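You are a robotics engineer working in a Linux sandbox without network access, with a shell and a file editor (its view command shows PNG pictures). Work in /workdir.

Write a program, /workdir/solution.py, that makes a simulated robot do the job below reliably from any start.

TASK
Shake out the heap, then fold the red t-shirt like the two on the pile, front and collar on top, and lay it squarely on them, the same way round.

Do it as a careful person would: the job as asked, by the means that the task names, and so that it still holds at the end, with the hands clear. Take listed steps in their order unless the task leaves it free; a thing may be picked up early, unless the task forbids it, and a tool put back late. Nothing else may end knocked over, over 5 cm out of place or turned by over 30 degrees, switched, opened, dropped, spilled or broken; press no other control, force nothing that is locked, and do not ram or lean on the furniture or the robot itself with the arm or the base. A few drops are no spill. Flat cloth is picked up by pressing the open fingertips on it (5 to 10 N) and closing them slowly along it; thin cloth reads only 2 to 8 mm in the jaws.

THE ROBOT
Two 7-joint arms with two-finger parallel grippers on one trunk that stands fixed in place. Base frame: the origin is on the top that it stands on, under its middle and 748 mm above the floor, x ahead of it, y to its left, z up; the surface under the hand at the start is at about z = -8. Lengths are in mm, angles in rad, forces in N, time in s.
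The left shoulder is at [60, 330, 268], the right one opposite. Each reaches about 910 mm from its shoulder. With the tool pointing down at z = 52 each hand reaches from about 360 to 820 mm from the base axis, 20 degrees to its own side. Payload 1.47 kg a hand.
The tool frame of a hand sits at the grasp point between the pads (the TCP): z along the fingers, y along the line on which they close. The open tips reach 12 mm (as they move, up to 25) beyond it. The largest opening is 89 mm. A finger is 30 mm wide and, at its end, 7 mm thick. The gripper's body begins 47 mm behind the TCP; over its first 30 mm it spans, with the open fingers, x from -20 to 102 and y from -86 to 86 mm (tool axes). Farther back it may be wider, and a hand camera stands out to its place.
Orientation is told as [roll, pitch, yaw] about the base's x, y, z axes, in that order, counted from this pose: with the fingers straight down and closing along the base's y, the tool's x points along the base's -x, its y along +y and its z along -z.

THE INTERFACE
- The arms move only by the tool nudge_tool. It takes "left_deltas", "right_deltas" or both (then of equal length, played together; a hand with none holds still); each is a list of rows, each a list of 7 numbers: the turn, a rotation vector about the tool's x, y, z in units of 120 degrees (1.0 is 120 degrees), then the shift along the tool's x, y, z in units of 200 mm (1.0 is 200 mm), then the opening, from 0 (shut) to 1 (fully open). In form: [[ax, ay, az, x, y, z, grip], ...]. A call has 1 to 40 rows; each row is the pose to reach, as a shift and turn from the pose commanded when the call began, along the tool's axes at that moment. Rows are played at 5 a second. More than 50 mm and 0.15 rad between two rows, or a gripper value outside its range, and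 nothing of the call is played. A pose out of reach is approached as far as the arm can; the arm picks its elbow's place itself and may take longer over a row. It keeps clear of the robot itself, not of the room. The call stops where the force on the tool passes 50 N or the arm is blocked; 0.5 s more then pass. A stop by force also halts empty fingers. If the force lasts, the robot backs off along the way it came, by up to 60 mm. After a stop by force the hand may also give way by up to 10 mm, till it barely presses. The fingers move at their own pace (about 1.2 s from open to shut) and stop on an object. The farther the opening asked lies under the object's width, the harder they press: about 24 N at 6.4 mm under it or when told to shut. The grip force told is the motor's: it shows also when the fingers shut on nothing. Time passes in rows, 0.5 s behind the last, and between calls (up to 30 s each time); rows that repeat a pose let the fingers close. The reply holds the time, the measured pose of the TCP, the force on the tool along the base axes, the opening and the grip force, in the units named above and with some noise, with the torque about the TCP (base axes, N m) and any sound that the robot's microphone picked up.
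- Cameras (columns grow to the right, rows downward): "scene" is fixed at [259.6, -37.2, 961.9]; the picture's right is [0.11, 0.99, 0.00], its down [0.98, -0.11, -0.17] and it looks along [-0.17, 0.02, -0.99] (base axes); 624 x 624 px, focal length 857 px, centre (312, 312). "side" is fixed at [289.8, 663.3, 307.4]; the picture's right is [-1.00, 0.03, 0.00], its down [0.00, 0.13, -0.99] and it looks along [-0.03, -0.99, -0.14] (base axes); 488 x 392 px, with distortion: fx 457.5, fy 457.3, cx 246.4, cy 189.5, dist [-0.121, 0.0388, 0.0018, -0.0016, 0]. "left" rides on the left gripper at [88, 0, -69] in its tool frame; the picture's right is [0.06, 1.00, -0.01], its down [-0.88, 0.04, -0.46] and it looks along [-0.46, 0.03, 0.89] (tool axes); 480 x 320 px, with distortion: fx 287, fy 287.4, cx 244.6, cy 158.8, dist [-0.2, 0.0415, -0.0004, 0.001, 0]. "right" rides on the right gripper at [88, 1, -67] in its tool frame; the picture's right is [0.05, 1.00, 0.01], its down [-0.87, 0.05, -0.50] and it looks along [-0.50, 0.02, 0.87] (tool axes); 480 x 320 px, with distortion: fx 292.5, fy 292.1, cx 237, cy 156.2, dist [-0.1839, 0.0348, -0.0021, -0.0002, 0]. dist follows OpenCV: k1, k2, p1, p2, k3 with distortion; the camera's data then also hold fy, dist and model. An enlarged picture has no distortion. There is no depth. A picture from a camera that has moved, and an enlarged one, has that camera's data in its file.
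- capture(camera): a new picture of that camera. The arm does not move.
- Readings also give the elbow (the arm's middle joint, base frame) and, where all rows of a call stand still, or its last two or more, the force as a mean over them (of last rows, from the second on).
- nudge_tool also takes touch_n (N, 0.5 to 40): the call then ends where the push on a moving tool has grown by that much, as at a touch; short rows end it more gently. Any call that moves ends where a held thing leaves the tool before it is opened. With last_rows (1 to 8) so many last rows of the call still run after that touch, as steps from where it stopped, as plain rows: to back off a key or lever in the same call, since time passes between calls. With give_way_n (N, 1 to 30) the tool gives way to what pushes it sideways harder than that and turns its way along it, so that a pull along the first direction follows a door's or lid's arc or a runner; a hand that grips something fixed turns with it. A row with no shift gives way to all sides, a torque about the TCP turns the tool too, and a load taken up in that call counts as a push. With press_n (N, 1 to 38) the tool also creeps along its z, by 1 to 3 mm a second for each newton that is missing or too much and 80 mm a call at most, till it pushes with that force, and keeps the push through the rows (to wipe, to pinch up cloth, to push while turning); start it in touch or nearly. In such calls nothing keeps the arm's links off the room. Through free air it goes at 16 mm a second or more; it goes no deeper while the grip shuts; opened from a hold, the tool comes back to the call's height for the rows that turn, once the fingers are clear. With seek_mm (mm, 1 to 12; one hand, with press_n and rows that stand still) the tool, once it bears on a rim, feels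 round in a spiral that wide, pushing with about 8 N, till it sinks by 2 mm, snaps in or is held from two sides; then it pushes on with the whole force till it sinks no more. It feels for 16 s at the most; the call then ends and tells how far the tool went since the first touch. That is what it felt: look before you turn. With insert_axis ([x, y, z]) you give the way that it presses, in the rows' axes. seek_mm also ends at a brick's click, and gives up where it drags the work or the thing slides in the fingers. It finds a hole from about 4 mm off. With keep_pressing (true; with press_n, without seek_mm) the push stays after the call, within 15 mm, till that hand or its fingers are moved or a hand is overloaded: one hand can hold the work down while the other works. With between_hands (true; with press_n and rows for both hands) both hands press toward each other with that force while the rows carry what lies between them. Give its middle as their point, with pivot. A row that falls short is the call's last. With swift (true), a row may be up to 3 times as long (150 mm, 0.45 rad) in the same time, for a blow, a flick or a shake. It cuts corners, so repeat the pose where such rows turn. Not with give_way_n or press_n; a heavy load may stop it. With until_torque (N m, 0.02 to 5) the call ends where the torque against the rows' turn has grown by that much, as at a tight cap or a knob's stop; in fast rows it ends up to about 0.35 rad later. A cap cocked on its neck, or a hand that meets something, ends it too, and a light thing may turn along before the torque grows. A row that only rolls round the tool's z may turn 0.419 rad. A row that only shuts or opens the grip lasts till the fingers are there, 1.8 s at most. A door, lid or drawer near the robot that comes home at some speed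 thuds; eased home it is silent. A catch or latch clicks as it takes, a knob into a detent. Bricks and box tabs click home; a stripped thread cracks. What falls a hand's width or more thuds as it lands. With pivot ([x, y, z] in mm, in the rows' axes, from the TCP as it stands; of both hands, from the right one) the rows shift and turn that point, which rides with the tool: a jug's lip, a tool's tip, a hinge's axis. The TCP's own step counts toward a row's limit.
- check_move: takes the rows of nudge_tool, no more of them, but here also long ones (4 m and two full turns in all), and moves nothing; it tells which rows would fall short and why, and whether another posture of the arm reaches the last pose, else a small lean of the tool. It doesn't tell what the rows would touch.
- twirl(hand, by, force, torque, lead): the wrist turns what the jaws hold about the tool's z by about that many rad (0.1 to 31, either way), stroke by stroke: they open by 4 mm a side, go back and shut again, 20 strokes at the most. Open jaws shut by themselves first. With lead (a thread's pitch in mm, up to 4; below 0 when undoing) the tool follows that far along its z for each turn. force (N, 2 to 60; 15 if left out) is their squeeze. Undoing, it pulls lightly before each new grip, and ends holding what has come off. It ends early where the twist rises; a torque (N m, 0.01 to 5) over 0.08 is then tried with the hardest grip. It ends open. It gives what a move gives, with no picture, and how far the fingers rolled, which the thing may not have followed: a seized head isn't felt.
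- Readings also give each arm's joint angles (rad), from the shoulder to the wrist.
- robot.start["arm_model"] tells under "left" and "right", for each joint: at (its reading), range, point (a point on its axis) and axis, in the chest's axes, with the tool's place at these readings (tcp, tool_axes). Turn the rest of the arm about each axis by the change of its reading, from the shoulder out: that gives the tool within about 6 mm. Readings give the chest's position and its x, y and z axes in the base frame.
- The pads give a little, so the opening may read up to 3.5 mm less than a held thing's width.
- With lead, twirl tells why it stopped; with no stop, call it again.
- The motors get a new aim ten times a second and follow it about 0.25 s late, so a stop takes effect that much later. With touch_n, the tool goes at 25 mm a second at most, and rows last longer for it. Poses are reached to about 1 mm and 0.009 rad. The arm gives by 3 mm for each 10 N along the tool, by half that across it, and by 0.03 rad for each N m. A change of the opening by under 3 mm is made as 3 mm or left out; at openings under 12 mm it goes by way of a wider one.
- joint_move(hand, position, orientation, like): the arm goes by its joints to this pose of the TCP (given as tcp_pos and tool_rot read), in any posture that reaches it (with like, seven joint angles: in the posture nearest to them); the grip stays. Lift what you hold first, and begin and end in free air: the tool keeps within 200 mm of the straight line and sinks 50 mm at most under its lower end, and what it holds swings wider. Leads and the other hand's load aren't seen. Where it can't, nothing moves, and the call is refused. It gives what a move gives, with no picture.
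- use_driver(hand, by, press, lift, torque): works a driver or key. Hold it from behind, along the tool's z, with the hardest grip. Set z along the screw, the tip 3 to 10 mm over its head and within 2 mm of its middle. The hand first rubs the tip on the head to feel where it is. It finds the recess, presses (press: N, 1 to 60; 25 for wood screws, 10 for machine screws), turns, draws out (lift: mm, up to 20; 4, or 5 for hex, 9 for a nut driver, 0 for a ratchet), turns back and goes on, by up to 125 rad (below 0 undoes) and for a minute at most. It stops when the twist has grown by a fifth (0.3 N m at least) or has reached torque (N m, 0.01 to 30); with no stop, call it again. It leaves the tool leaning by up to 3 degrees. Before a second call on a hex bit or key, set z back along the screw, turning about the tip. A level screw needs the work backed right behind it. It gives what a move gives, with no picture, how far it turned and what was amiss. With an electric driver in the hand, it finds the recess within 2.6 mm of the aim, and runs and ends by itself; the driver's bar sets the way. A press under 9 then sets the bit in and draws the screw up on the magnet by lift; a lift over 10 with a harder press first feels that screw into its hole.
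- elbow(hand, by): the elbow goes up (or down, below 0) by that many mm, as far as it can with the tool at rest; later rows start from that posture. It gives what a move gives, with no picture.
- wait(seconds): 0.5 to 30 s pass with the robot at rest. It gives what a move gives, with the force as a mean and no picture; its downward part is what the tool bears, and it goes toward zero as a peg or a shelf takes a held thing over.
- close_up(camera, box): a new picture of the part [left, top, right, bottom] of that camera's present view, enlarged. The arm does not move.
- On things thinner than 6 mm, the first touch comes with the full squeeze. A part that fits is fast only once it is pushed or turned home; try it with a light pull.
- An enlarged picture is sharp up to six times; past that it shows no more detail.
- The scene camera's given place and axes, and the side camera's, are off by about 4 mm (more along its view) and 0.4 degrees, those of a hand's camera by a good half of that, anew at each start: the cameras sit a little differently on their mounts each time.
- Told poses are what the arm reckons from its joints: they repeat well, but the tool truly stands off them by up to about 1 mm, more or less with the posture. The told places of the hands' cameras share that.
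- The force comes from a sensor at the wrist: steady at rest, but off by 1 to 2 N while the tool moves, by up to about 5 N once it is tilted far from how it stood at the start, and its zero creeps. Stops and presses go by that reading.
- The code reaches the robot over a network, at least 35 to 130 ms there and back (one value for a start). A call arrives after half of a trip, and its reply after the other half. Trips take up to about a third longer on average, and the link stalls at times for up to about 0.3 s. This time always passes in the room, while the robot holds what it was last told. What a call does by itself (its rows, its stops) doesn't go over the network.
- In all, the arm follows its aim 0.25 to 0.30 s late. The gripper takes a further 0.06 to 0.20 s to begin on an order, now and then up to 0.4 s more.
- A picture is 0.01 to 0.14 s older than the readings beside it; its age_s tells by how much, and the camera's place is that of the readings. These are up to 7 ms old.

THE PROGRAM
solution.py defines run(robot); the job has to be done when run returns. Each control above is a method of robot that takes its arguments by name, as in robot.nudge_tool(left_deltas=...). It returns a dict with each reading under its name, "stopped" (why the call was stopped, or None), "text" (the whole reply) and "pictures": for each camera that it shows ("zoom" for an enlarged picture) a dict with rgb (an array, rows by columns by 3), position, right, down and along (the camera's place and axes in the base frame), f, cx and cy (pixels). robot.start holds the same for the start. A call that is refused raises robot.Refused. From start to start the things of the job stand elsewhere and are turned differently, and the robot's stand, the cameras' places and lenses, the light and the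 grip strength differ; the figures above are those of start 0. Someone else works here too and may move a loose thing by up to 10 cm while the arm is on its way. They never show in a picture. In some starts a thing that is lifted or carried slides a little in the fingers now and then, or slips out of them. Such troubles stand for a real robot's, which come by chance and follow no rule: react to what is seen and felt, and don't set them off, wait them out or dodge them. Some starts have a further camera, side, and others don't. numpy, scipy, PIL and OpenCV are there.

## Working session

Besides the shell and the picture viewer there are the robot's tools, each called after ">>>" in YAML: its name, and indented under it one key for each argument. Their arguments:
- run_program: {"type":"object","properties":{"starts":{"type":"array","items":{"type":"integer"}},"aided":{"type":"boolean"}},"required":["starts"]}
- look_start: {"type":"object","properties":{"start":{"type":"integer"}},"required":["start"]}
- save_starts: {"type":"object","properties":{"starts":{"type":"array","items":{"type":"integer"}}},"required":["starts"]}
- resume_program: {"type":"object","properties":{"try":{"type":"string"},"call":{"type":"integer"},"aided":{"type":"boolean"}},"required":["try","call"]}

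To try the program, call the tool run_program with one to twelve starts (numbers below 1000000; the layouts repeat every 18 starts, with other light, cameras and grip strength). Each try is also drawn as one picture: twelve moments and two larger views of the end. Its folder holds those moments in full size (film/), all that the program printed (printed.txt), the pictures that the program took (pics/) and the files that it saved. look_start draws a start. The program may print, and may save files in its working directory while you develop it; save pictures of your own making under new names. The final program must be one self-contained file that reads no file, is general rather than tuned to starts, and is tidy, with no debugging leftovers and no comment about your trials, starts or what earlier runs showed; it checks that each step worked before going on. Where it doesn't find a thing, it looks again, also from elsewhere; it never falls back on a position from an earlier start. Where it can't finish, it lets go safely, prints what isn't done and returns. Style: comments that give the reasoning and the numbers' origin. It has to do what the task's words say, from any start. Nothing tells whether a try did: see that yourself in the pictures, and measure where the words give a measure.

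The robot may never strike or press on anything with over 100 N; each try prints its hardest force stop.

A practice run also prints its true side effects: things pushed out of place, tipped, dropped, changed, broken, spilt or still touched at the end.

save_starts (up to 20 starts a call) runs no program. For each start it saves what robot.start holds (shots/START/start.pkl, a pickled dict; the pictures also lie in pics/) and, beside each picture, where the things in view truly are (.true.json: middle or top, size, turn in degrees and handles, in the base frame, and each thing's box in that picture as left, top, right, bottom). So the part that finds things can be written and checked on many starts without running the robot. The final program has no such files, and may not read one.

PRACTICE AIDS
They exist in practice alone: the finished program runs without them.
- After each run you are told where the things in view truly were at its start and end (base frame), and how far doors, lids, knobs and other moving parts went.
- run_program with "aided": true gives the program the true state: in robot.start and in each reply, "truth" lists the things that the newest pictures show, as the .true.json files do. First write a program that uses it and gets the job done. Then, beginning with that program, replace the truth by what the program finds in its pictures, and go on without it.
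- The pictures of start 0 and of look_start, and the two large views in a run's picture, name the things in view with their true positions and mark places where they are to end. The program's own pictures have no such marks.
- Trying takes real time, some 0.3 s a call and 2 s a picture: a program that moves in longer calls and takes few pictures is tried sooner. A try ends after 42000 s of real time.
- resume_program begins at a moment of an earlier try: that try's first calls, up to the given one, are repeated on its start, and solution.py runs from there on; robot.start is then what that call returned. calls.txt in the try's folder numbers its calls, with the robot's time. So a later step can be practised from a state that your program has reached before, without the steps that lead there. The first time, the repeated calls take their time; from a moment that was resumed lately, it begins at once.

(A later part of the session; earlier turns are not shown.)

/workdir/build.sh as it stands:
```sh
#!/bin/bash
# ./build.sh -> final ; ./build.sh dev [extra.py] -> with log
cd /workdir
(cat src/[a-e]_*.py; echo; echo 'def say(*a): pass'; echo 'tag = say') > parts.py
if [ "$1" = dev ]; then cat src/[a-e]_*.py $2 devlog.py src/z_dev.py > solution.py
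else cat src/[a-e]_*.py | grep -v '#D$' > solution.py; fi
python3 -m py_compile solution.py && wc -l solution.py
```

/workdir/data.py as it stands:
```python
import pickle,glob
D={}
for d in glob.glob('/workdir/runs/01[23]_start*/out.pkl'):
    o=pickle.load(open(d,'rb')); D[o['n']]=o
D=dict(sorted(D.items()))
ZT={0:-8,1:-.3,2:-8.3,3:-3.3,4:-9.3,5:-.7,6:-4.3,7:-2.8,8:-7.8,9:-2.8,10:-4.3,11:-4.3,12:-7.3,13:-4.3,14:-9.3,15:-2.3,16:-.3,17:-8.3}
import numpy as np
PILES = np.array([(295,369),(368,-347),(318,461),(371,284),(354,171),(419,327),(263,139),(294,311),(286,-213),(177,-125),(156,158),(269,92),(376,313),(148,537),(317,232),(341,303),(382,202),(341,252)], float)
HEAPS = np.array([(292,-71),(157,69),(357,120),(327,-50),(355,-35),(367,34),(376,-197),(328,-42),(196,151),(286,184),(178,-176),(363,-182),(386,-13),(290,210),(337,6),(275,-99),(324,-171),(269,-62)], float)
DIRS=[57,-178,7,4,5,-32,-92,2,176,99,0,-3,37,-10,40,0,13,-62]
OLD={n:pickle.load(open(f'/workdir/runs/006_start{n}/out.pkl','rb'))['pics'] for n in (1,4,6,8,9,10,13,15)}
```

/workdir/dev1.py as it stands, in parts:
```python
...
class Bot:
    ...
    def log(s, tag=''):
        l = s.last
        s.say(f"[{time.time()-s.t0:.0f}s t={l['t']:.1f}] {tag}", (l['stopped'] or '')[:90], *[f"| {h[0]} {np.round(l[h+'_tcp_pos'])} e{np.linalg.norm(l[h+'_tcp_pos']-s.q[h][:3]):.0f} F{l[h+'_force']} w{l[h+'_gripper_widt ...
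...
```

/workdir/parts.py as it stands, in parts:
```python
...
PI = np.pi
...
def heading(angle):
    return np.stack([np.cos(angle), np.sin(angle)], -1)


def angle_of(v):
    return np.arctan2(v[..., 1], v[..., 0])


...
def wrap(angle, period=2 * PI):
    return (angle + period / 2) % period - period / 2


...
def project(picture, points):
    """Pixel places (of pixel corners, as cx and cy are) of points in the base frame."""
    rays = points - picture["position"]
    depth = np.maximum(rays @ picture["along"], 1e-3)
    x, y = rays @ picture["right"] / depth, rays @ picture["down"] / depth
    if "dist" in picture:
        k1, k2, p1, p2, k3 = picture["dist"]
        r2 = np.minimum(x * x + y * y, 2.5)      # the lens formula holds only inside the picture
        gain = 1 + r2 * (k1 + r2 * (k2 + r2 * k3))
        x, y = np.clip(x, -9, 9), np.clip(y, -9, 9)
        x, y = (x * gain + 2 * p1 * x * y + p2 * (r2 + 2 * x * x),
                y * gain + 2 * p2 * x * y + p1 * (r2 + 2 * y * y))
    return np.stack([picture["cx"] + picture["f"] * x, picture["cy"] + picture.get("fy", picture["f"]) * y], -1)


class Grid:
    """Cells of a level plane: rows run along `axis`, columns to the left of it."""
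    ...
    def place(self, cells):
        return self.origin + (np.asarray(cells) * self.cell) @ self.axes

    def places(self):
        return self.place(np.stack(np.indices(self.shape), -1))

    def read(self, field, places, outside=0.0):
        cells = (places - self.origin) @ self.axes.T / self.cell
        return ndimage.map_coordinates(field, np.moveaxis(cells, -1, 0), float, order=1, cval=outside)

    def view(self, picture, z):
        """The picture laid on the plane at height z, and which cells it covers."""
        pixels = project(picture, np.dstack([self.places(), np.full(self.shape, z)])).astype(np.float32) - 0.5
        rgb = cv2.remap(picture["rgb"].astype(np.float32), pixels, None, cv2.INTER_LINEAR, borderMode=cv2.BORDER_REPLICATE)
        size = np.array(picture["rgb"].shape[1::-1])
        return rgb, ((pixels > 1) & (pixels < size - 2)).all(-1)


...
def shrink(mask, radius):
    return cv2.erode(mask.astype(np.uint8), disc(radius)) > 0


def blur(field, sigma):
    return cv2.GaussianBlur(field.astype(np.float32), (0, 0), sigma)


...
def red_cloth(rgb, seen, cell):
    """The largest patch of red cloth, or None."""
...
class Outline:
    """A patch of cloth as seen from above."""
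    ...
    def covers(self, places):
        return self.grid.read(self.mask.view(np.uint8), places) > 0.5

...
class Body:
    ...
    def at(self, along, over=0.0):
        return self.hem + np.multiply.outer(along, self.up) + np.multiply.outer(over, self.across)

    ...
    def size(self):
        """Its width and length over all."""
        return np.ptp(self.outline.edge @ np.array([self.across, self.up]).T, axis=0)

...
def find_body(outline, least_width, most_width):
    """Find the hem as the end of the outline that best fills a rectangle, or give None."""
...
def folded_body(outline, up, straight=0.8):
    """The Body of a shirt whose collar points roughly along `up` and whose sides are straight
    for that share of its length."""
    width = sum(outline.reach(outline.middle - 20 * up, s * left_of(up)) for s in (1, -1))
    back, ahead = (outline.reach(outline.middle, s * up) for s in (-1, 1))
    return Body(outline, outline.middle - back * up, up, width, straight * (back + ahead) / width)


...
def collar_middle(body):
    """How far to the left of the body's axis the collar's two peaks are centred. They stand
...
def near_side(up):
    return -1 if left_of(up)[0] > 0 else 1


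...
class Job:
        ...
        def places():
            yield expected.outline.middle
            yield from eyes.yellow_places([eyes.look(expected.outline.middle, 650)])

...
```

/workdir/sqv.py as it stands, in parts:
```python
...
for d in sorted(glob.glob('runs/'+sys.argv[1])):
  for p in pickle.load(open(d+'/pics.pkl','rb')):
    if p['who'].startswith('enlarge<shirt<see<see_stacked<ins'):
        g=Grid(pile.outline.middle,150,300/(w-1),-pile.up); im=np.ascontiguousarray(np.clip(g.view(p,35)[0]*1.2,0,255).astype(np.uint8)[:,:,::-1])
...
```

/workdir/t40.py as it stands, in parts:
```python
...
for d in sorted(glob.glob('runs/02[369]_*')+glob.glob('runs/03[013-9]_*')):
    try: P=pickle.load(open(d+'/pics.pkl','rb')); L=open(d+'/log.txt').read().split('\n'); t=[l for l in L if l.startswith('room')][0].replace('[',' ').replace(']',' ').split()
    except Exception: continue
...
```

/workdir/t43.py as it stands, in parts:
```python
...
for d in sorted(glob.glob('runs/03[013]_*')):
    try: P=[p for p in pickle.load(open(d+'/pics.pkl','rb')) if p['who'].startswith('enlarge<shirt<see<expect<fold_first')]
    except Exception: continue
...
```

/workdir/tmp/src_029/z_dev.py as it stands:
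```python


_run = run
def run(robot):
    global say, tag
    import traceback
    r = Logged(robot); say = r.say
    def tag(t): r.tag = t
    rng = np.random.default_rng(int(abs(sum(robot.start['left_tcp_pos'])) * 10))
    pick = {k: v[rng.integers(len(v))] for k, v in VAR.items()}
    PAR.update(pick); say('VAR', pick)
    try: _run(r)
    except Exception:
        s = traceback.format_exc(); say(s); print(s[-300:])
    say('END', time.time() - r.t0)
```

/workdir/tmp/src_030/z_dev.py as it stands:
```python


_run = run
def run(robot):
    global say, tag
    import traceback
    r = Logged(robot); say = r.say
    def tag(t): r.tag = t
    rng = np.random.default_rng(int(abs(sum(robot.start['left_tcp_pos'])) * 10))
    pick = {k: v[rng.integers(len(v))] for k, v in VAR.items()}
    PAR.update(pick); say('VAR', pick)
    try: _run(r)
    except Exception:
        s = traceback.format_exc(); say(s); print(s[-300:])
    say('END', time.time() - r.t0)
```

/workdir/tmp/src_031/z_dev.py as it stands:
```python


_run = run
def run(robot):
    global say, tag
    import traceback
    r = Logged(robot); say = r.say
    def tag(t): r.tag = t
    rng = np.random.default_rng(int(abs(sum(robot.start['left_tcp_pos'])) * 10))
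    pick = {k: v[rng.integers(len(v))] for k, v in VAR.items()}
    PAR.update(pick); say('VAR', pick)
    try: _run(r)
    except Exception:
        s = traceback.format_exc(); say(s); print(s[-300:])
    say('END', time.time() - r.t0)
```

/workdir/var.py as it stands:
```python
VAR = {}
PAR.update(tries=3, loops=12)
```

```bash
cd /workdir && export OMP_NUM_THREADS=1; ./build.sh dev var.py; cat > t44.py <<'E'
import sys,pickle,glob,re
from parts import *
def mid(p,z):
    ray=p['along']+(240-p['cx'])/p['f']*p['right']+(160-p['cy'])/p['f']*p['down']; return (p['position']+ray*(z-p['position'][2])/ray[2])[:2]
def ol(p,z): g=Grid(mid(p,z),330); return Outline(g,red_cloth(*g.view(p,z),1.))
def neck(picture,z,body):
    grid = Grid(body.at(body.length), 130, axis=body.up); cloth = shrink(body.outline.covers(grid.places()), 3)
    light = np.log(grid.view(picture, z)[0].sum(-1) + 20) * cloth
    wide, narrow = (blur(light, sigma) / (blur(cloth, sigma) + 1e-6) * cloth for sigma in (3, 1.3))
    darkness = np.tanh((wide - narrow) / (3 * np.median(np.append(abs(wide - narrow)[cloth], 1))))
    arc = heading(np.linspace(PI - 1.1, PI + 1.1, 48)); shapes = np.array(list(itertools.product(range(-31, 16, 2), range(-45, 46, 3), (44, 52, 60), (46, 54, 62))))
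    return shapes[grid.read(darkness, grid.place(130 + shapes[:, None, :2] + shapes[:, None, 2:] * arc)).mean(1).argmax(),1]
R=[]
for d in sorted(sum((glob.glob('runs/'+g) for g in sys.argv[1].split(',')),[])):
    try:
        P=pickle.load(open(d+'/pics.pkl','rb')); t=[l for l in open(d+'/log.txt') if l.startswith('room')][0].replace('[',' ').replace(']',' ').split()
        last=lambda w:[p for p in P if p['who'].startswith(w)][-1]
        b=find_body(ol(last('enlarge<shirt<see<expect<fold_first'),0),260,380); s=folded_body(ol(last('enlarge<shirt<see<expect<fold_hem'),3),b.up)
        k=folded_body(ol(last('enlarge<shirt<see<expect<ready'),8),b.up)
        p=last('enlarge<shirt<see<see_stacked<ins'); z=float(t[9])+10; f=folded_body(ol(p,z),heading(np.radians(float(t[6]))))
        R.append((int(d.split('start')[1]),near_side(b.up),collar_middle(b),collar_middle(s),np.degrees(wrap(angle_of(k.up)-angle_of(s.up))),k.size()[0]-s.size()[0],-neck(P[-1] if P[-1]['who'].startswith('enlarge<face') else p,z,f),f.size()[0]-k.size()[0]))
    except Exception as e: pass
np.set_printoptions(precision=0,suppress=True,linewidth=250); R=np.array(R); print('n near flat strip packturn packwider final(mirrored) finalwider'); print(R.T.astype(int)); np.set_printoptions(precision=1); print(R.mean(0),R.std(0)); print(np.corrcoef(R.T)[6])
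E
timeout 500 python3 t44.py '03[013]_*'
```

```text
2275 solution.py
n near flat strip packturn packwider final(mirrored) finalwider
[[486 487 488 492 495 497 499 515 517 532 510 513 528 531 533 535 550 551 568 569 586 612 613 614 616 617 619 620 624 626 627 629]
 [  1   1   1  -1   1  -1  -1  -1  -1  -1  -1  -1  -1  -1  -1  -1  -1  -1  -1  -1  -1  -1   1   1   1   1   1   1  -1  -1  -1  -1]
 [ 10  11   3   4  -1   6  -9   5  -2   1   7   6  15  10   4  10   3   9  17   7   3   2  15  12  -2  -3   8  10  10   6  10   2]
 [-16  10 -15  16 -20   7  13  20  13  16  17  11  14  14   9  11  -5  12   1  18  -2  -4  -9  14  13  15  22 -11  16  12  14   4]
 [  0   0   1   3  12   0   1   4   0   0   2  -3   1   3   0   2  -3  -3  -5   2   1   1   0  -1   3  -8  -2   3  -2   0  -2   0]
 [  3   2   1   0   0  -4   2   1   0   0   1   4   2   1   0   7   5   2   1   0  -6   1   6  -1  26   6   0   3   1   1   0  -1]
 [ -3  -6  -3   3  12   6  12  27  18   9  12   3   0  -3 -12 -15  -3  -3  -6  15  12   6  -3   3 -30   6   0 -21  -6   0   6   0]
 [ 16   0   7  22  22   4   5  18  12  12  26  18  27  17   7  14   6   4   0  15  -2  20  -1   1  15  17   2   0  15   0   1   0]]
[556.2  -0.4   5.9   7.2   0.5   2.3   1.1  10.3] [51.6  0.9  5.7 11.2  3.5  5.2 11.1  8.8]
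[-0.3 -0.3 -0.3  0.2  0.1 -0.6  1.   0.2]
```

```bash
cd /workdir && export OMP_NUM_THREADS=1; timeout 200 python3 fake2.py 2>&1 | tail -3; timeout 370 python3 t4.py 628 616 586 533 510 531 2>&1 | cut -c1-200
```

```text
    self.eyes.look(self.place,height); k=len(seq); o=self.eyes.red_in(seq.pop(0),thickness-3,Grid([360,50],450))
                                                                      ~~~~~~~^^^
IndexError: pop from empty list
628/16 by [0. 0.] stack 14 (0, 0, 40) 5s | open 10 [ 472. -112.] -170 8s | spread 133 (lay 5 fold [15. 76.  9. 21.] crowd 0) [545. -72.] -170 pull 0 56s
616/4 by [0. 0.] stack 16 (0, 0, 40) 7s | open 7 [ 492. -112.] -170 9s | spread 215 (lay 7 fold [ 8. 41.  9. 21.] crowd 0) [ 615. -218.] 170 pull 0 57s
533/11 by [0. 0.] stack 23 (0, 0, 40) 11s | open 34 [ 519. -148.] -150 17s | spread 456 (lay 5 fold [123.  76.  10.  32.] crowd 84) [549. -71.] -150 pull 0 94s
586/10 by [160.  20.] stack 23 (0, 0, 40) 47s | open 43 [ 453. -180.] 180 54s TWO | spread 529 (lay 30 fold [ 14. 160.  28.  84.] crowd 3) [275.  45.] -70 pull 55 144s
510/6 by [0. 0.] stack 23 (0, 0, 30) 11s | open 38 [ 486. -249.] 130 17s | spread 233 (lay 8 fold [33. 65.  7. 40.] crowd 36) [547. -10.] -140 pull 0 82s
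531/9 by [0. 0.] stack 38 (0, 0, 20) 13s | open 19 [261. 212.] -30 15s | spread 200 (lay 10 fold [ 7. 15. 12. 45.] crowd 68) [402. 365.] -80 pull 0 64s
```

>>> run_program:
  starts: [632,633,634,636,638,639,640,641,643,646,647,658]

```text
start 632: the program ran to its end; ended at 371 s after 176 calls; force stops 0; side effects: none; picture: runs/037_start632/film.png
truly, at the start (base frame, mm): red t-shirt middle [357.0, 120.0, 24.0], its own corners (two of the hem, then the upper outer ends) [[278.0, 116.0, -7.0], [351.0, 123.0, -7.0], [406.0, 20.0, -7.0], [303.0, 197.0, -7.0]], the middle of its top edge [441.0, 96.0, -3.0], 20% lying open; folded yellow t-shirt middle [318.0, 461.0, 22.0]; folded blue t-shirt middle [322.0, 468.0, 2.0]; red banana plug middle [415.0, -272.0, -2.0], turned -101.0 degrees; door bolt middle [719.0, 763.0, 472.0], slid to 0.0 (shut 0.0, open 40.0); red banana plug middle [344.0, -275.0, -2.0], turned -22.0 degrees; red patch lead middle [299.0, -292.0, -6.0]
truly, at the end (base frame, mm): red t-shirt middle [304.0, 463.0, 34.0], its own corners (two of the hem, then the upper outer ends) [[400.0, 521.0, 36.0], [391.0, 443.0, 31.0], [318.0, 398.0, 35.0], [340.0, 449.0, 33.0]], the middle of its top edge [420.0, 478.0, 34.0], 27% lying open; folded yellow t-shirt middle [316.0, 461.0, 15.0]; folded blue t-shirt middle [322.0, 468.0, -1.0]; blue patch lead middle [244.0, -396.0, -5.0]; blue banana plug middle [341.0, -430.0, -2.0], turned -93.0 degrees; blue banana plug middle [344.0, -372.0, -2.0], turned -93.0 degrees
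truly, parts that move: door bolt slides from 0 (shut) to 40 (open) mm: 0 at the start, 0 to 0 on the way, 0 at the end
edges [ 4. 10.  9. -0.] size 180 [ 9. 14.] collar -5.0 turn -0.0 over 8 rough 10.1 True
The red shirt lies folded on the pile.

start 633: the program ran to its end; ended at 358 s after 167 calls; force stops 0; side effects: none; picture: runs/037_start633/film.png
truly, at the start (base frame, mm): red t-shirt middle [327.0, -50.0, 29.0], its own corners (two of the hem, then the upper outer ends) [[251.0, -27.0, -2.0], [321.0, -45.0, -2.0], [339.0, -160.0, -2.0], [301.0, 41.0, -2.0]], the middle of its top edge [398.0, -100.0, 2.0], 20% lying open; red banana plug middle [381.0, -450.0, 3.0], turned -76.0 degrees; red banana plug middle [387.0, -476.0, 3.0], turned -71.0 degrees; red patch lead middle [290.0, -492.0, 0.0]; folded yellow t-shirt middle [371.0, 284.0, 27.0]; blue banana plug middle [388.0, -532.0, 3.0], turned -88.0 degrees; folded blue t-shirt middle [375.0, 291.0, 7.0]; blue patch lead middle [291.0, -564.0, 0.0]; blue banana plug middle [390.0, -590.0, 3.0], turned -88.0 degrees
truly, at the end (base frame, mm): red t-shirt middle [366.0, 285.0, 38.0], its own corners (two of the hem, then the upper outer ends) [[456.0, 329.0, 38.0], [465.0, 240.0, 37.0], [402.0, 222.0, 46.0], [393.0, 303.0, 35.0]], the middle of its top edge [468.0, 309.0, 38.0], 25% lying open; folded yellow t-shirt middle [370.0, 285.0, 21.0]; folded blue t-shirt middle [375.0, 292.0, 5.0]; red patch lead middle [290.0, -492.0, 0.0]; blue patch lead middle [291.0, -564.0, 0.0]; red banana plug middle [381.0, -450.0, 3.0], turned -76.0 degrees
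edges [ 6. -5.  8. -3.] size 170 [-4. -3.] collar 18.0 turn 4.0 over 5 rough 6.3 True
The red shirt lies folded on the pile.

start 634: the program ran to its end; ended at 365 s after 168 calls; force stops 0; side effects: none; picture: runs/037_start634/film.png
truly, at the start (base frame, mm): red t-shirt middle [355.0, -35.0, 22.0], its own corners (two of the hem, then the upper outer ends) [[285.0, -72.0, -8.0], [347.0, -35.0, -8.0], [441.0, -104.0, -8.0], [272.0, 12.0, -8.0]], the middle of its top edge [440.0, -20.0, -4.0], 20% lying open; folded yellow t-shirt middle [354.0, 171.0, 20.0]; folded blue t-shirt middle [358.0, 178.0, 0.0]; red banana plug middle [334.0, -396.0, -4.0], turned -42.0 degrees; red banana plug middle [357.0, -442.0, -4.0], turned -24.0 degrees; red patch lead middle [275.0, -485.0, -7.0]; blue banana plug middle [382.0, -532.0, -4.0], turned -89.0 degrees
truly, at the end (base frame, mm): red t-shirt middle [348.0, 171.0, 34.0], its own corners (two of the hem, then the upper outer ends) [[430.0, 245.0, 30.0], [445.0, 154.0, 30.0], [390.0, 118.0, 39.0], [376.0, 232.0, 43.0]], the middle of its top edge [451.0, 184.0, 36.0], 25% lying open; folded yellow t-shirt middle [353.0, 171.0, 15.0]; folded blue t-shirt middle [358.0, 178.0, -2.0]; red patch lead middle [275.0, -485.0, -7.0]; blue patch lead middle [284.0, -564.0, -7.0]; red banana plug middle [357.0, -442.0, -4.0], turned -24.0 degrees; red banana plug middle [334.0, -396.0, -4.0], turned -42.0 degrees; blue banana plug middle [382.0, -532.0, -4.0], turned -89.0 degrees; blue banana plug middle [383.0, -590.0, -4.0], turned -89.0 degrees
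edges [11. -2.  1.  1.] size 178 [3. 7.] collar -25.0 turn 1.0 over 3 rough 5.5 True
The red shirt lies folded on the pile.

start 636: the program ran to its end; ended at 385 s after 181 calls; force stops 0; side effects: none; picture: runs/037_start636/film.png
truly, at the start (base frame, mm): red t-shirt middle [376.0, -197.0, 27.0], its own corners (two of the hem, then the upper outer ends) [[300.0, -175.0, -3.0], [371.0, -192.0, -3.0], [390.0, -307.0, -3.0], [349.0, -107.0, -3.0]], the middle of its top edge [447.0, -247.0, 1.0], 21% lying open; red banana plug middle [383.0, -487.0, 2.0], turned -104.0 degrees; red banana plug middle [397.0, -528.0, 1.0], turned -96.0 degrees; red patch lead middle [293.0, -496.0, -2.0]; blue banana plug middle [274.0, -571.0, 1.0], turned -36.0 degrees; folded yellow t-shirt middle [263.0, 139.0, 26.0]; folded blue t-shirt middle [269.0, 133.0, 6.0]; blue banana plug middle [366.0, -643.0, 2.0], turned -50.0 degrees
truly, at the end (base frame, mm): red t-shirt middle [264.0, 141.0, 39.0], its own corners (two of the hem, then the upper outer ends) [[312.0, 49.0, 36.0], [202.0, 78.0, 38.0], [233.0, 130.0, 38.0], [321.0, 118.0, 37.0]], the middle of its top edge [258.0, 21.0, 35.0], 26% lying open; folded yellow t-shirt middle [263.0, 140.0, 20.0]; folded blue t-shirt middle [269.0, 134.0, 4.0]; red patch lead middle [293.0, -496.0, -2.0]; red banana plug middle [383.0, -487.0, 2.0], turned -104.0 degrees
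edges [13. -1.  1.  9.] size 170 [10. 12.] collar 45.0 turn 1.0 over 11 rough 8.7 True
The red shirt lies folded on the pile.

start 638: the program ran to its end; ended at 344 s after 170 calls; force stops 0; side effects: none; picture: runs/037_start638/film.png
truly, at the start (base frame, mm): red t-shirt middle [196.0, 151.0, 24.0], its own corners (two of the hem, then the upper outer ends) [[276.0, 144.0, -6.0], [203.0, 146.0, -6.0], [161.0, 256.0, -7.0], [240.0, 67.0, -7.0]], the middle of its top edge [117.0, 185.0, -3.0], 21% lying open; red patch lead middle [235.0, 505.0, -5.0]; red banana plug middle [178.0, 461.0, -2.0], turned 87.0 degrees; blue patch lead middle [221.0, 651.0, -5.0]; blue banana plug middle [169.0, 585.0, -2.0], turned 115.0 degrees; red banana plug middle [115.0, 490.0, -2.0], turned 111.0 degrees; blue banana plug middle [116.0, 604.0, -2.0], turned 134.0 degrees; folded yellow t-shirt middle [286.0, -214.0, 22.0]; folded blue t-shirt middle [280.0, -219.0, 2.0]
truly, at the end (base frame, mm): red t-shirt middle [293.0, -218.0, 34.0], its own corners (two of the hem, then the upper outer ends) [[187.0, -225.0, 38.0], [200.0, -152.0, 36.0], [275.0, -142.0, 32.0], [272.0, -245.0, 35.0]], the middle of its top edge [190.0, -211.0, 46.0], 25% lying open; folded yellow t-shirt middle [288.0, -215.0, 16.0]; folded blue t-shirt middle [280.0, -219.0, 0.0]; red patch lead middle [235.0, 505.0, -5.0]; red banana plug middle [178.0, 461.0, -2.0], turned 87.0 degrees; blue banana plug middle [169.0, 585.0, -2.0], turned 115.0 degrees; red banana plug middle [115.0, 490.0, -2.0], turned 111.0 degrees; blue patch lead middle [221.0, 651.0, -5.0]; blue banana plug middle [116.0, 604.0, -2.0], turned 134.0 degrees
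edges [ 2. -4.  3. -5.] size 173 [-2. -5.] collar 16.0 turn 3.0 over 4 rough 8.0 True
The red shirt lies folded on the pile.

start 639: the program ran to its end; ended at 859 s after 402 calls; force stops 0; side effects: none; picture: runs/037_start639/film.png
truly, at the start (base frame, mm): red t-shirt middle [286.0, 184.0, 29.0], its own corners (two of the hem, then the upper outer ends) [[365.0, 176.0, -1.0], [292.0, 180.0, -1.0], [253.0, 290.0, -2.0], [328.0, 100.0, -2.0]], the middle of its top edge [207.0, 220.0, 3.0], 21% lying open; red patch lead middle [288.0, 514.0, 0.0]; blue patch lead middle [329.0, 673.0, 0.0]; red banana plug middle [167.0, 520.0, 3.0], turned 80.0 degrees; folded yellow t-shirt middle [177.0, -125.0, 27.0]; folded blue t-shirt middle [170.0, -120.0, 7.0]
truly, at the end (base frame, mm): red t-shirt middle [181.0, -148.0, 43.0], its own corners (two of the hem, then the upper outer ends) [[122.0, -86.0, 34.0], [208.0, -48.0, 36.0], [193.0, -131.0, 32.0], [161.0, -83.0, 45.0]], the middle of its top edge [162.0, -37.0, 38.0], 26% lying open; folded yellow t-shirt middle [179.0, -122.0, 22.0]; folded blue t-shirt middle [167.0, -120.0, 6.0]; red patch lead middle [288.0, 514.0, 0.0]; red banana plug middle [167.0, 520.0, 3.0], turned 80.0 degrees
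truly, parts that move: door bolt slides from 0 (shut) to 40 (open) mm: 0 at the start, 0 to 0 on the way, 0 at the end
Trying again: the shirt has been moved.
Trying again: the shirt has been moved.
Trying again: the shirt has been moved.
Trying again: the shirt has been moved.
Setback: the cloth could not be pinched.
Starting over: the shirt is not on the pile.
edges [-8. 18.  9.  4.] size 181 [13. 11.] collar -7.0 turn 1.0 over 8 rough 9.6 True
The red shirt lies folded on the pile.

start 640: the program ran to its end; ended at 521 s after 233 calls; force stops 0; side effects: none; picture: runs/037_start640/film.png
truly, at the start (base frame, mm): red t-shirt middle [178.0, -176.0, 28.0], its own corners (two of the hem, then the upper outer ends) [[102.0, -198.0, -3.0], [171.0, -174.0, -3.0], [249.0, -261.0, -3.0], [107.0, -113.0, -3.0]], the middle of its top edge [265.0, -179.0, 1.0], 20% lying open; red banana plug middle [262.0, -413.0, 2.0], turned -72.0 degrees; blue banana plug middle [271.0, -560.0, 2.0], turned -40.0 degrees; wiring chart middle [560.0, -751.0, 129.0], turned -83.0 degrees; red banana plug middle [194.0, -545.0, 2.0], turned -102.0 degrees; blue banana plug middle [216.0, -597.0, 2.0], turned -20.0 degrees; red patch lead middle [140.0, -463.0, -1.0]; blue patch lead middle [183.0, -646.0, -1.0]; folded yellow t-shirt middle [156.0, 158.0, 26.0]; folded blue t-shirt middle [161.0, 165.0, 6.0]
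truly, at the end (base frame, mm): red t-shirt middle [150.0, 166.0, 38.0], its own corners (two of the hem, then the upper outer ends) [[253.0, 217.0, 39.0], [242.0, 114.0, 38.0], [186.0, 89.0, 39.0], [196.0, 184.0, 30.0]], the middle of its top edge [258.0, 178.0, 40.0], 26% lying open; folded yellow t-shirt middle [153.0, 161.0, 20.0]; folded blue t-shirt middle [158.0, 167.0, 4.0]; red banana plug middle [194.0, -545.0, 2.0], turned -102.0 degrees; blue banana plug middle [271.0, -560.0, 2.0], turned -40.0 degrees; red banana plug middle [262.0, -413.0, 2.0], turned -72.0 degrees; blue banana plug middle [216.0, -597.0, 2.0], turned -20.0 degrees; red patch lead middle [140.0, -463.0, -1.0]; blue patch lead middle [183.0, -646.0, -1.0]
edges [ 6.  1.  8. -4.] size 178 [5. 6.] collar 14.0 turn 1.0 over 6 rough 10.1 True
The red shirt lies folded on the pile.

start 641: the program ran to its end; ended at 505 s after 100 calls; force stops 0; side effects: none; picture: runs/037_start641/film.png
truly, at the start (base frame, mm): red t-shirt middle [363.0, -182.0, 27.0], its own corners (two of the hem, then the upper outer ends) [[285.0, -192.0, -3.0], [357.0, -179.0, -3.0], [419.0, -278.0, -3.0], [304.0, -109.0, -3.0]], the middle of its top edge [448.0, -200.0, 1.0], 20% lying open; red banana plug middle [322.0, -450.0, 1.0], turned -88.0 degrees; red banana plug middle [318.0, -507.0, 1.0], turned -82.0 degrees; blue banana plug middle [358.0, -558.0, 1.0], turned -80.0 degrees; blue banana plug middle [340.0, -622.0, 1.0], turned -87.0 degrees; folded yellow t-shirt middle [269.0, 92.0, 25.0]; red patch lead middle [222.0, -485.0, -2.0]; blue patch lead middle [251.0, -594.0, -2.0]; folded blue t-shirt middle [275.0, 98.0, 5.0]
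truly, at the end (base frame, mm): red t-shirt middle [363.0, -182.0, 27.0], its own corners (two of the hem, then the upper outer ends) [[285.0, -192.0, -3.0], [357.0, -179.0, -3.0], [419.0, -278.0, -3.0], [304.0, -109.0, -3.0]], the middle of its top edge [448.0, -200.0, 1.0], 20% lying open
Trying again: the arms cannot do that where the shirt lies.
Trying again: the arms cannot do that where the shirt lies.
Trying again: the arms cannot do that where the shirt lies.
Trying again: the arms cannot do that where the shirt lies.
Trying again: the arms cannot do that where the shirt lies.
Trying again: the arms cannot do that where the shirt lies.
Trying again: the arms cannot do that where the shirt lies.
Trying again: the arms cannot do that where the shirt lies.
Trying again: the arms cannot do that where the shirt lies.
Trying again: the arms cannot do that where the shirt lies.
Trying again: the arms cannot do that where the shirt lies.
Trying again: the arms cannot do that where the shirt lies.
Trying again: the arms cannot do that where the shirt lies.
The job is not done: the shirt would not lie flat.

start 643: the program ran to its end; ended at 492 s after 203 calls; force stops 0; side effects: none; picture: runs/037_start643/film.png
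truly, at the start (base frame, mm): red t-shirt middle [290.0, 210.0, 27.0], its own corners (two of the hem, then the upper outer ends) [[212.0, 197.0, -3.0], [283.0, 213.0, -3.0], [350.0, 118.0, -3.0], [227.0, 280.0, -3.0]], the middle of its top edge [376.0, 197.0, 1.0], 21% lying open; red banana plug middle [280.0, -93.0, 1.0], turned -89.0 degrees; red banana plug middle [269.0, -115.0, 1.0], turned -98.0 degrees; folded yellow t-shirt middle [148.0, 537.0, 25.0]; blue banana plug middle [329.0, -169.0, 1.0], turned -75.0 degrees; folded blue t-shirt middle [155.0, 542.0, 5.0]; red patch lead middle [179.0, -100.0, 0.0]
truly, at the end (base frame, mm): red t-shirt middle [133.0, 537.0, 38.0], its own corners (two of the hem, then the upper outer ends) [[237.0, 542.0, 41.0], [221.0, 501.0, 41.0], [167.0, 473.0, 38.0], [144.0, 567.0, 36.0]], the middle of its top edge [244.0, 535.0, 43.0], 25% lying open; folded yellow t-shirt middle [142.0, 533.0, 19.0]; folded blue t-shirt middle [148.0, 538.0, 3.0]
edges [ 4.  7.  6. -7.] size 170 [-3. 10.] collar 6.0 turn 2.0 over 6 rough 9.3 True
The red shirt lies folded on the pile.

start 646: the program ran to its end; ended at 345 s after 167 calls; force stops 0; side effects: none; picture: runs/037_start646/film.png
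truly, at the start (base frame, mm): red t-shirt middle [324.0, -171.0, 32.0], its own corners (two of the hem, then the upper outer ends) [[245.0, -174.0, 1.0], [318.0, -167.0, 1.0], [372.0, -271.0, 1.0], [271.0, -93.0, 1.0]], the middle of its top edge [408.0, -195.0, 5.0], 20% lying open; red banana plug middle [366.0, -421.0, 6.0], turned -103.0 degrees; red banana plug middle [326.0, -496.0, 6.0], turned -97.0 degrees; blue banana plug middle [382.0, -620.0, 6.0], turned -131.0 degrees; blue banana plug middle [333.0, -612.0, 6.0], turned -69.0 degrees; red patch lead middle [251.0, -442.0, 3.0]; blue patch lead middle [277.0, -577.0, 3.0]; folded yellow t-shirt middle [382.0, 202.0, 30.0]; wiring chart middle [621.0, -767.0, 133.0], turned -88.0 degrees; folded blue t-shirt middle [386.0, 210.0, 10.0]
truly, at the end (base frame, mm): red t-shirt middle [376.0, 207.0, 42.0], its own corners (two of the hem, then the upper outer ends) [[476.0, 269.0, 42.0], [488.0, 217.0, 45.0], [398.0, 182.0, 38.0], [352.0, 249.0, 39.0]], the middle of its top edge [472.0, 231.0, 49.0], 24% lying open; folded yellow t-shirt middle [382.0, 203.0, 23.0]; folded blue t-shirt middle [386.0, 210.0, 7.0]; red patch lead middle [251.0, -442.0, 3.0]; red banana plug middle [326.0, -496.0, 6.0], turned -97.0 degrees; blue patch lead middle [277.0, -577.0, 3.0]; red banana plug middle [366.0, -421.0, 6.0], turned -103.0 degrees
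truly, parts that move: door bolt slides from 0 (shut) to 40 (open) mm: 0 at the start, 0 to 0 on the way, 0 at the end
edges [ 3. -8.  6. -7.] size 171 [-1. -4.] collar -7.0 turn 2.0 over 3 rough 7.4 True
The red shirt lies folded on the pile.

start 647: the program ran to its end; ended at 336 s after 170 calls; force stops 0; side effects: none; picture: runs/037_start647/film.png
truly, at the start (base frame, mm): red t-shirt middle [269.0, -62.0, 24.0], its own corners (two of the hem, then the upper outer ends) [[190.0, -56.0, -7.0], [263.0, -58.0, -7.0], [305.0, -167.0, -7.0], [225.0, 21.0, -7.0]], the middle of its top edge [350.0, -96.0, -3.0], 21% lying open; folded yellow t-shirt middle [341.0, 252.0, 22.0]; red banana plug middle [352.0, -381.0, -2.0], turned -56.0 degrees; red banana plug middle [300.0, -354.0, -2.0], turned -80.0 degrees; folded blue t-shirt middle [349.0, 249.0, 2.0]; red patch lead middle [242.0, -414.0, -5.0]; blue banana plug middle [300.0, -481.0, -2.0], turned -70.0 degrees
truly, at the end (base frame, mm): red t-shirt middle [338.0, 263.0, 34.0], its own corners (two of the hem, then the upper outer ends) [[417.0, 194.0, 34.0], [343.0, 170.0, 30.0], [320.0, 232.0, 37.0], [363.0, 273.0, 34.0]], the middle of its top edge [383.0, 162.0, 37.0], 26% lying open; folded yellow t-shirt middle [341.0, 254.0, 15.0]; folded blue t-shirt middle [349.0, 250.0, 0.0]; blue banana plug middle [300.0, -481.0, -2.0], turned -70.0 degrees; blue patch lead middle [210.0, -543.0, -5.0]; blue banana plug middle [304.0, -545.0, -2.0], turned -52.0 degrees; red patch lead middle [242.0, -414.0, -5.0]; red banana plug middle [300.0, -354.0, -2.0], turned -80.0 degrees; red banana plug middle [352.0, -381.0, -2.0], turned -56.0 degrees
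edges [ 5.  3. -3. -1.] size 171 [-5.  8.] collar 12.0 turn -1.0 over 4 rough 6.3 True
The red shirt lies folded on the pile.

start 658: the program ran to its end; ended at 548 s after 230 calls; force stops 0; side effects: none; picture: runs/037_start658/film.png
truly, at the start (base frame, mm): red t-shirt middle [178.0, -176.0, 28.0], its own corners (two of the hem, then the upper outer ends) [[102.0, -198.0, -3.0], [171.0, -174.0, -3.0], [249.0, -261.0, -3.0], [107.0, -113.0, -3.0]], the middle of its top edge [265.0, -179.0, 1.0], 20% lying open; red banana plug middle [262.0, -413.0, 2.0], turned -72.0 degrees; red patch lead middle [140.0, -463.0, -1.0]; wiring chart middle [560.0, -751.0, 129.0], turned -83.0 degrees
truly, at the end (base frame, mm): red t-shirt middle [133.0, 169.0, 39.0], its own corners (two of the hem, then the upper outer ends) [[234.0, 206.0, 40.0], [234.0, 143.0, 38.0], [169.0, 112.0, 34.0], [117.0, 239.0, 37.0]], the middle of its top edge [249.0, 187.0, 38.0], 24% lying open; folded yellow t-shirt middle [155.0, 166.0, 20.0]; folded blue t-shirt middle [160.0, 172.0, 4.0]; red banana plug middle [194.0, -545.0, 2.0], turned -102.0 degrees; red banana plug middle [262.0, -413.0, 2.0], turned -72.0 degrees; red patch lead middle [140.0, -463.0, -1.0]
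truly, parts that move: door bolt slides from 0 (shut) to 40 (open) mm: 0 at the start, 0 to 0 on the way, 0 at the end
edges [ 6. 10. -1. -3.] size 172 [-7. 14.] collar 6.0 turn 2.0 over 5 rough 4.5 True
The red shirt lies folded on the pile.
```

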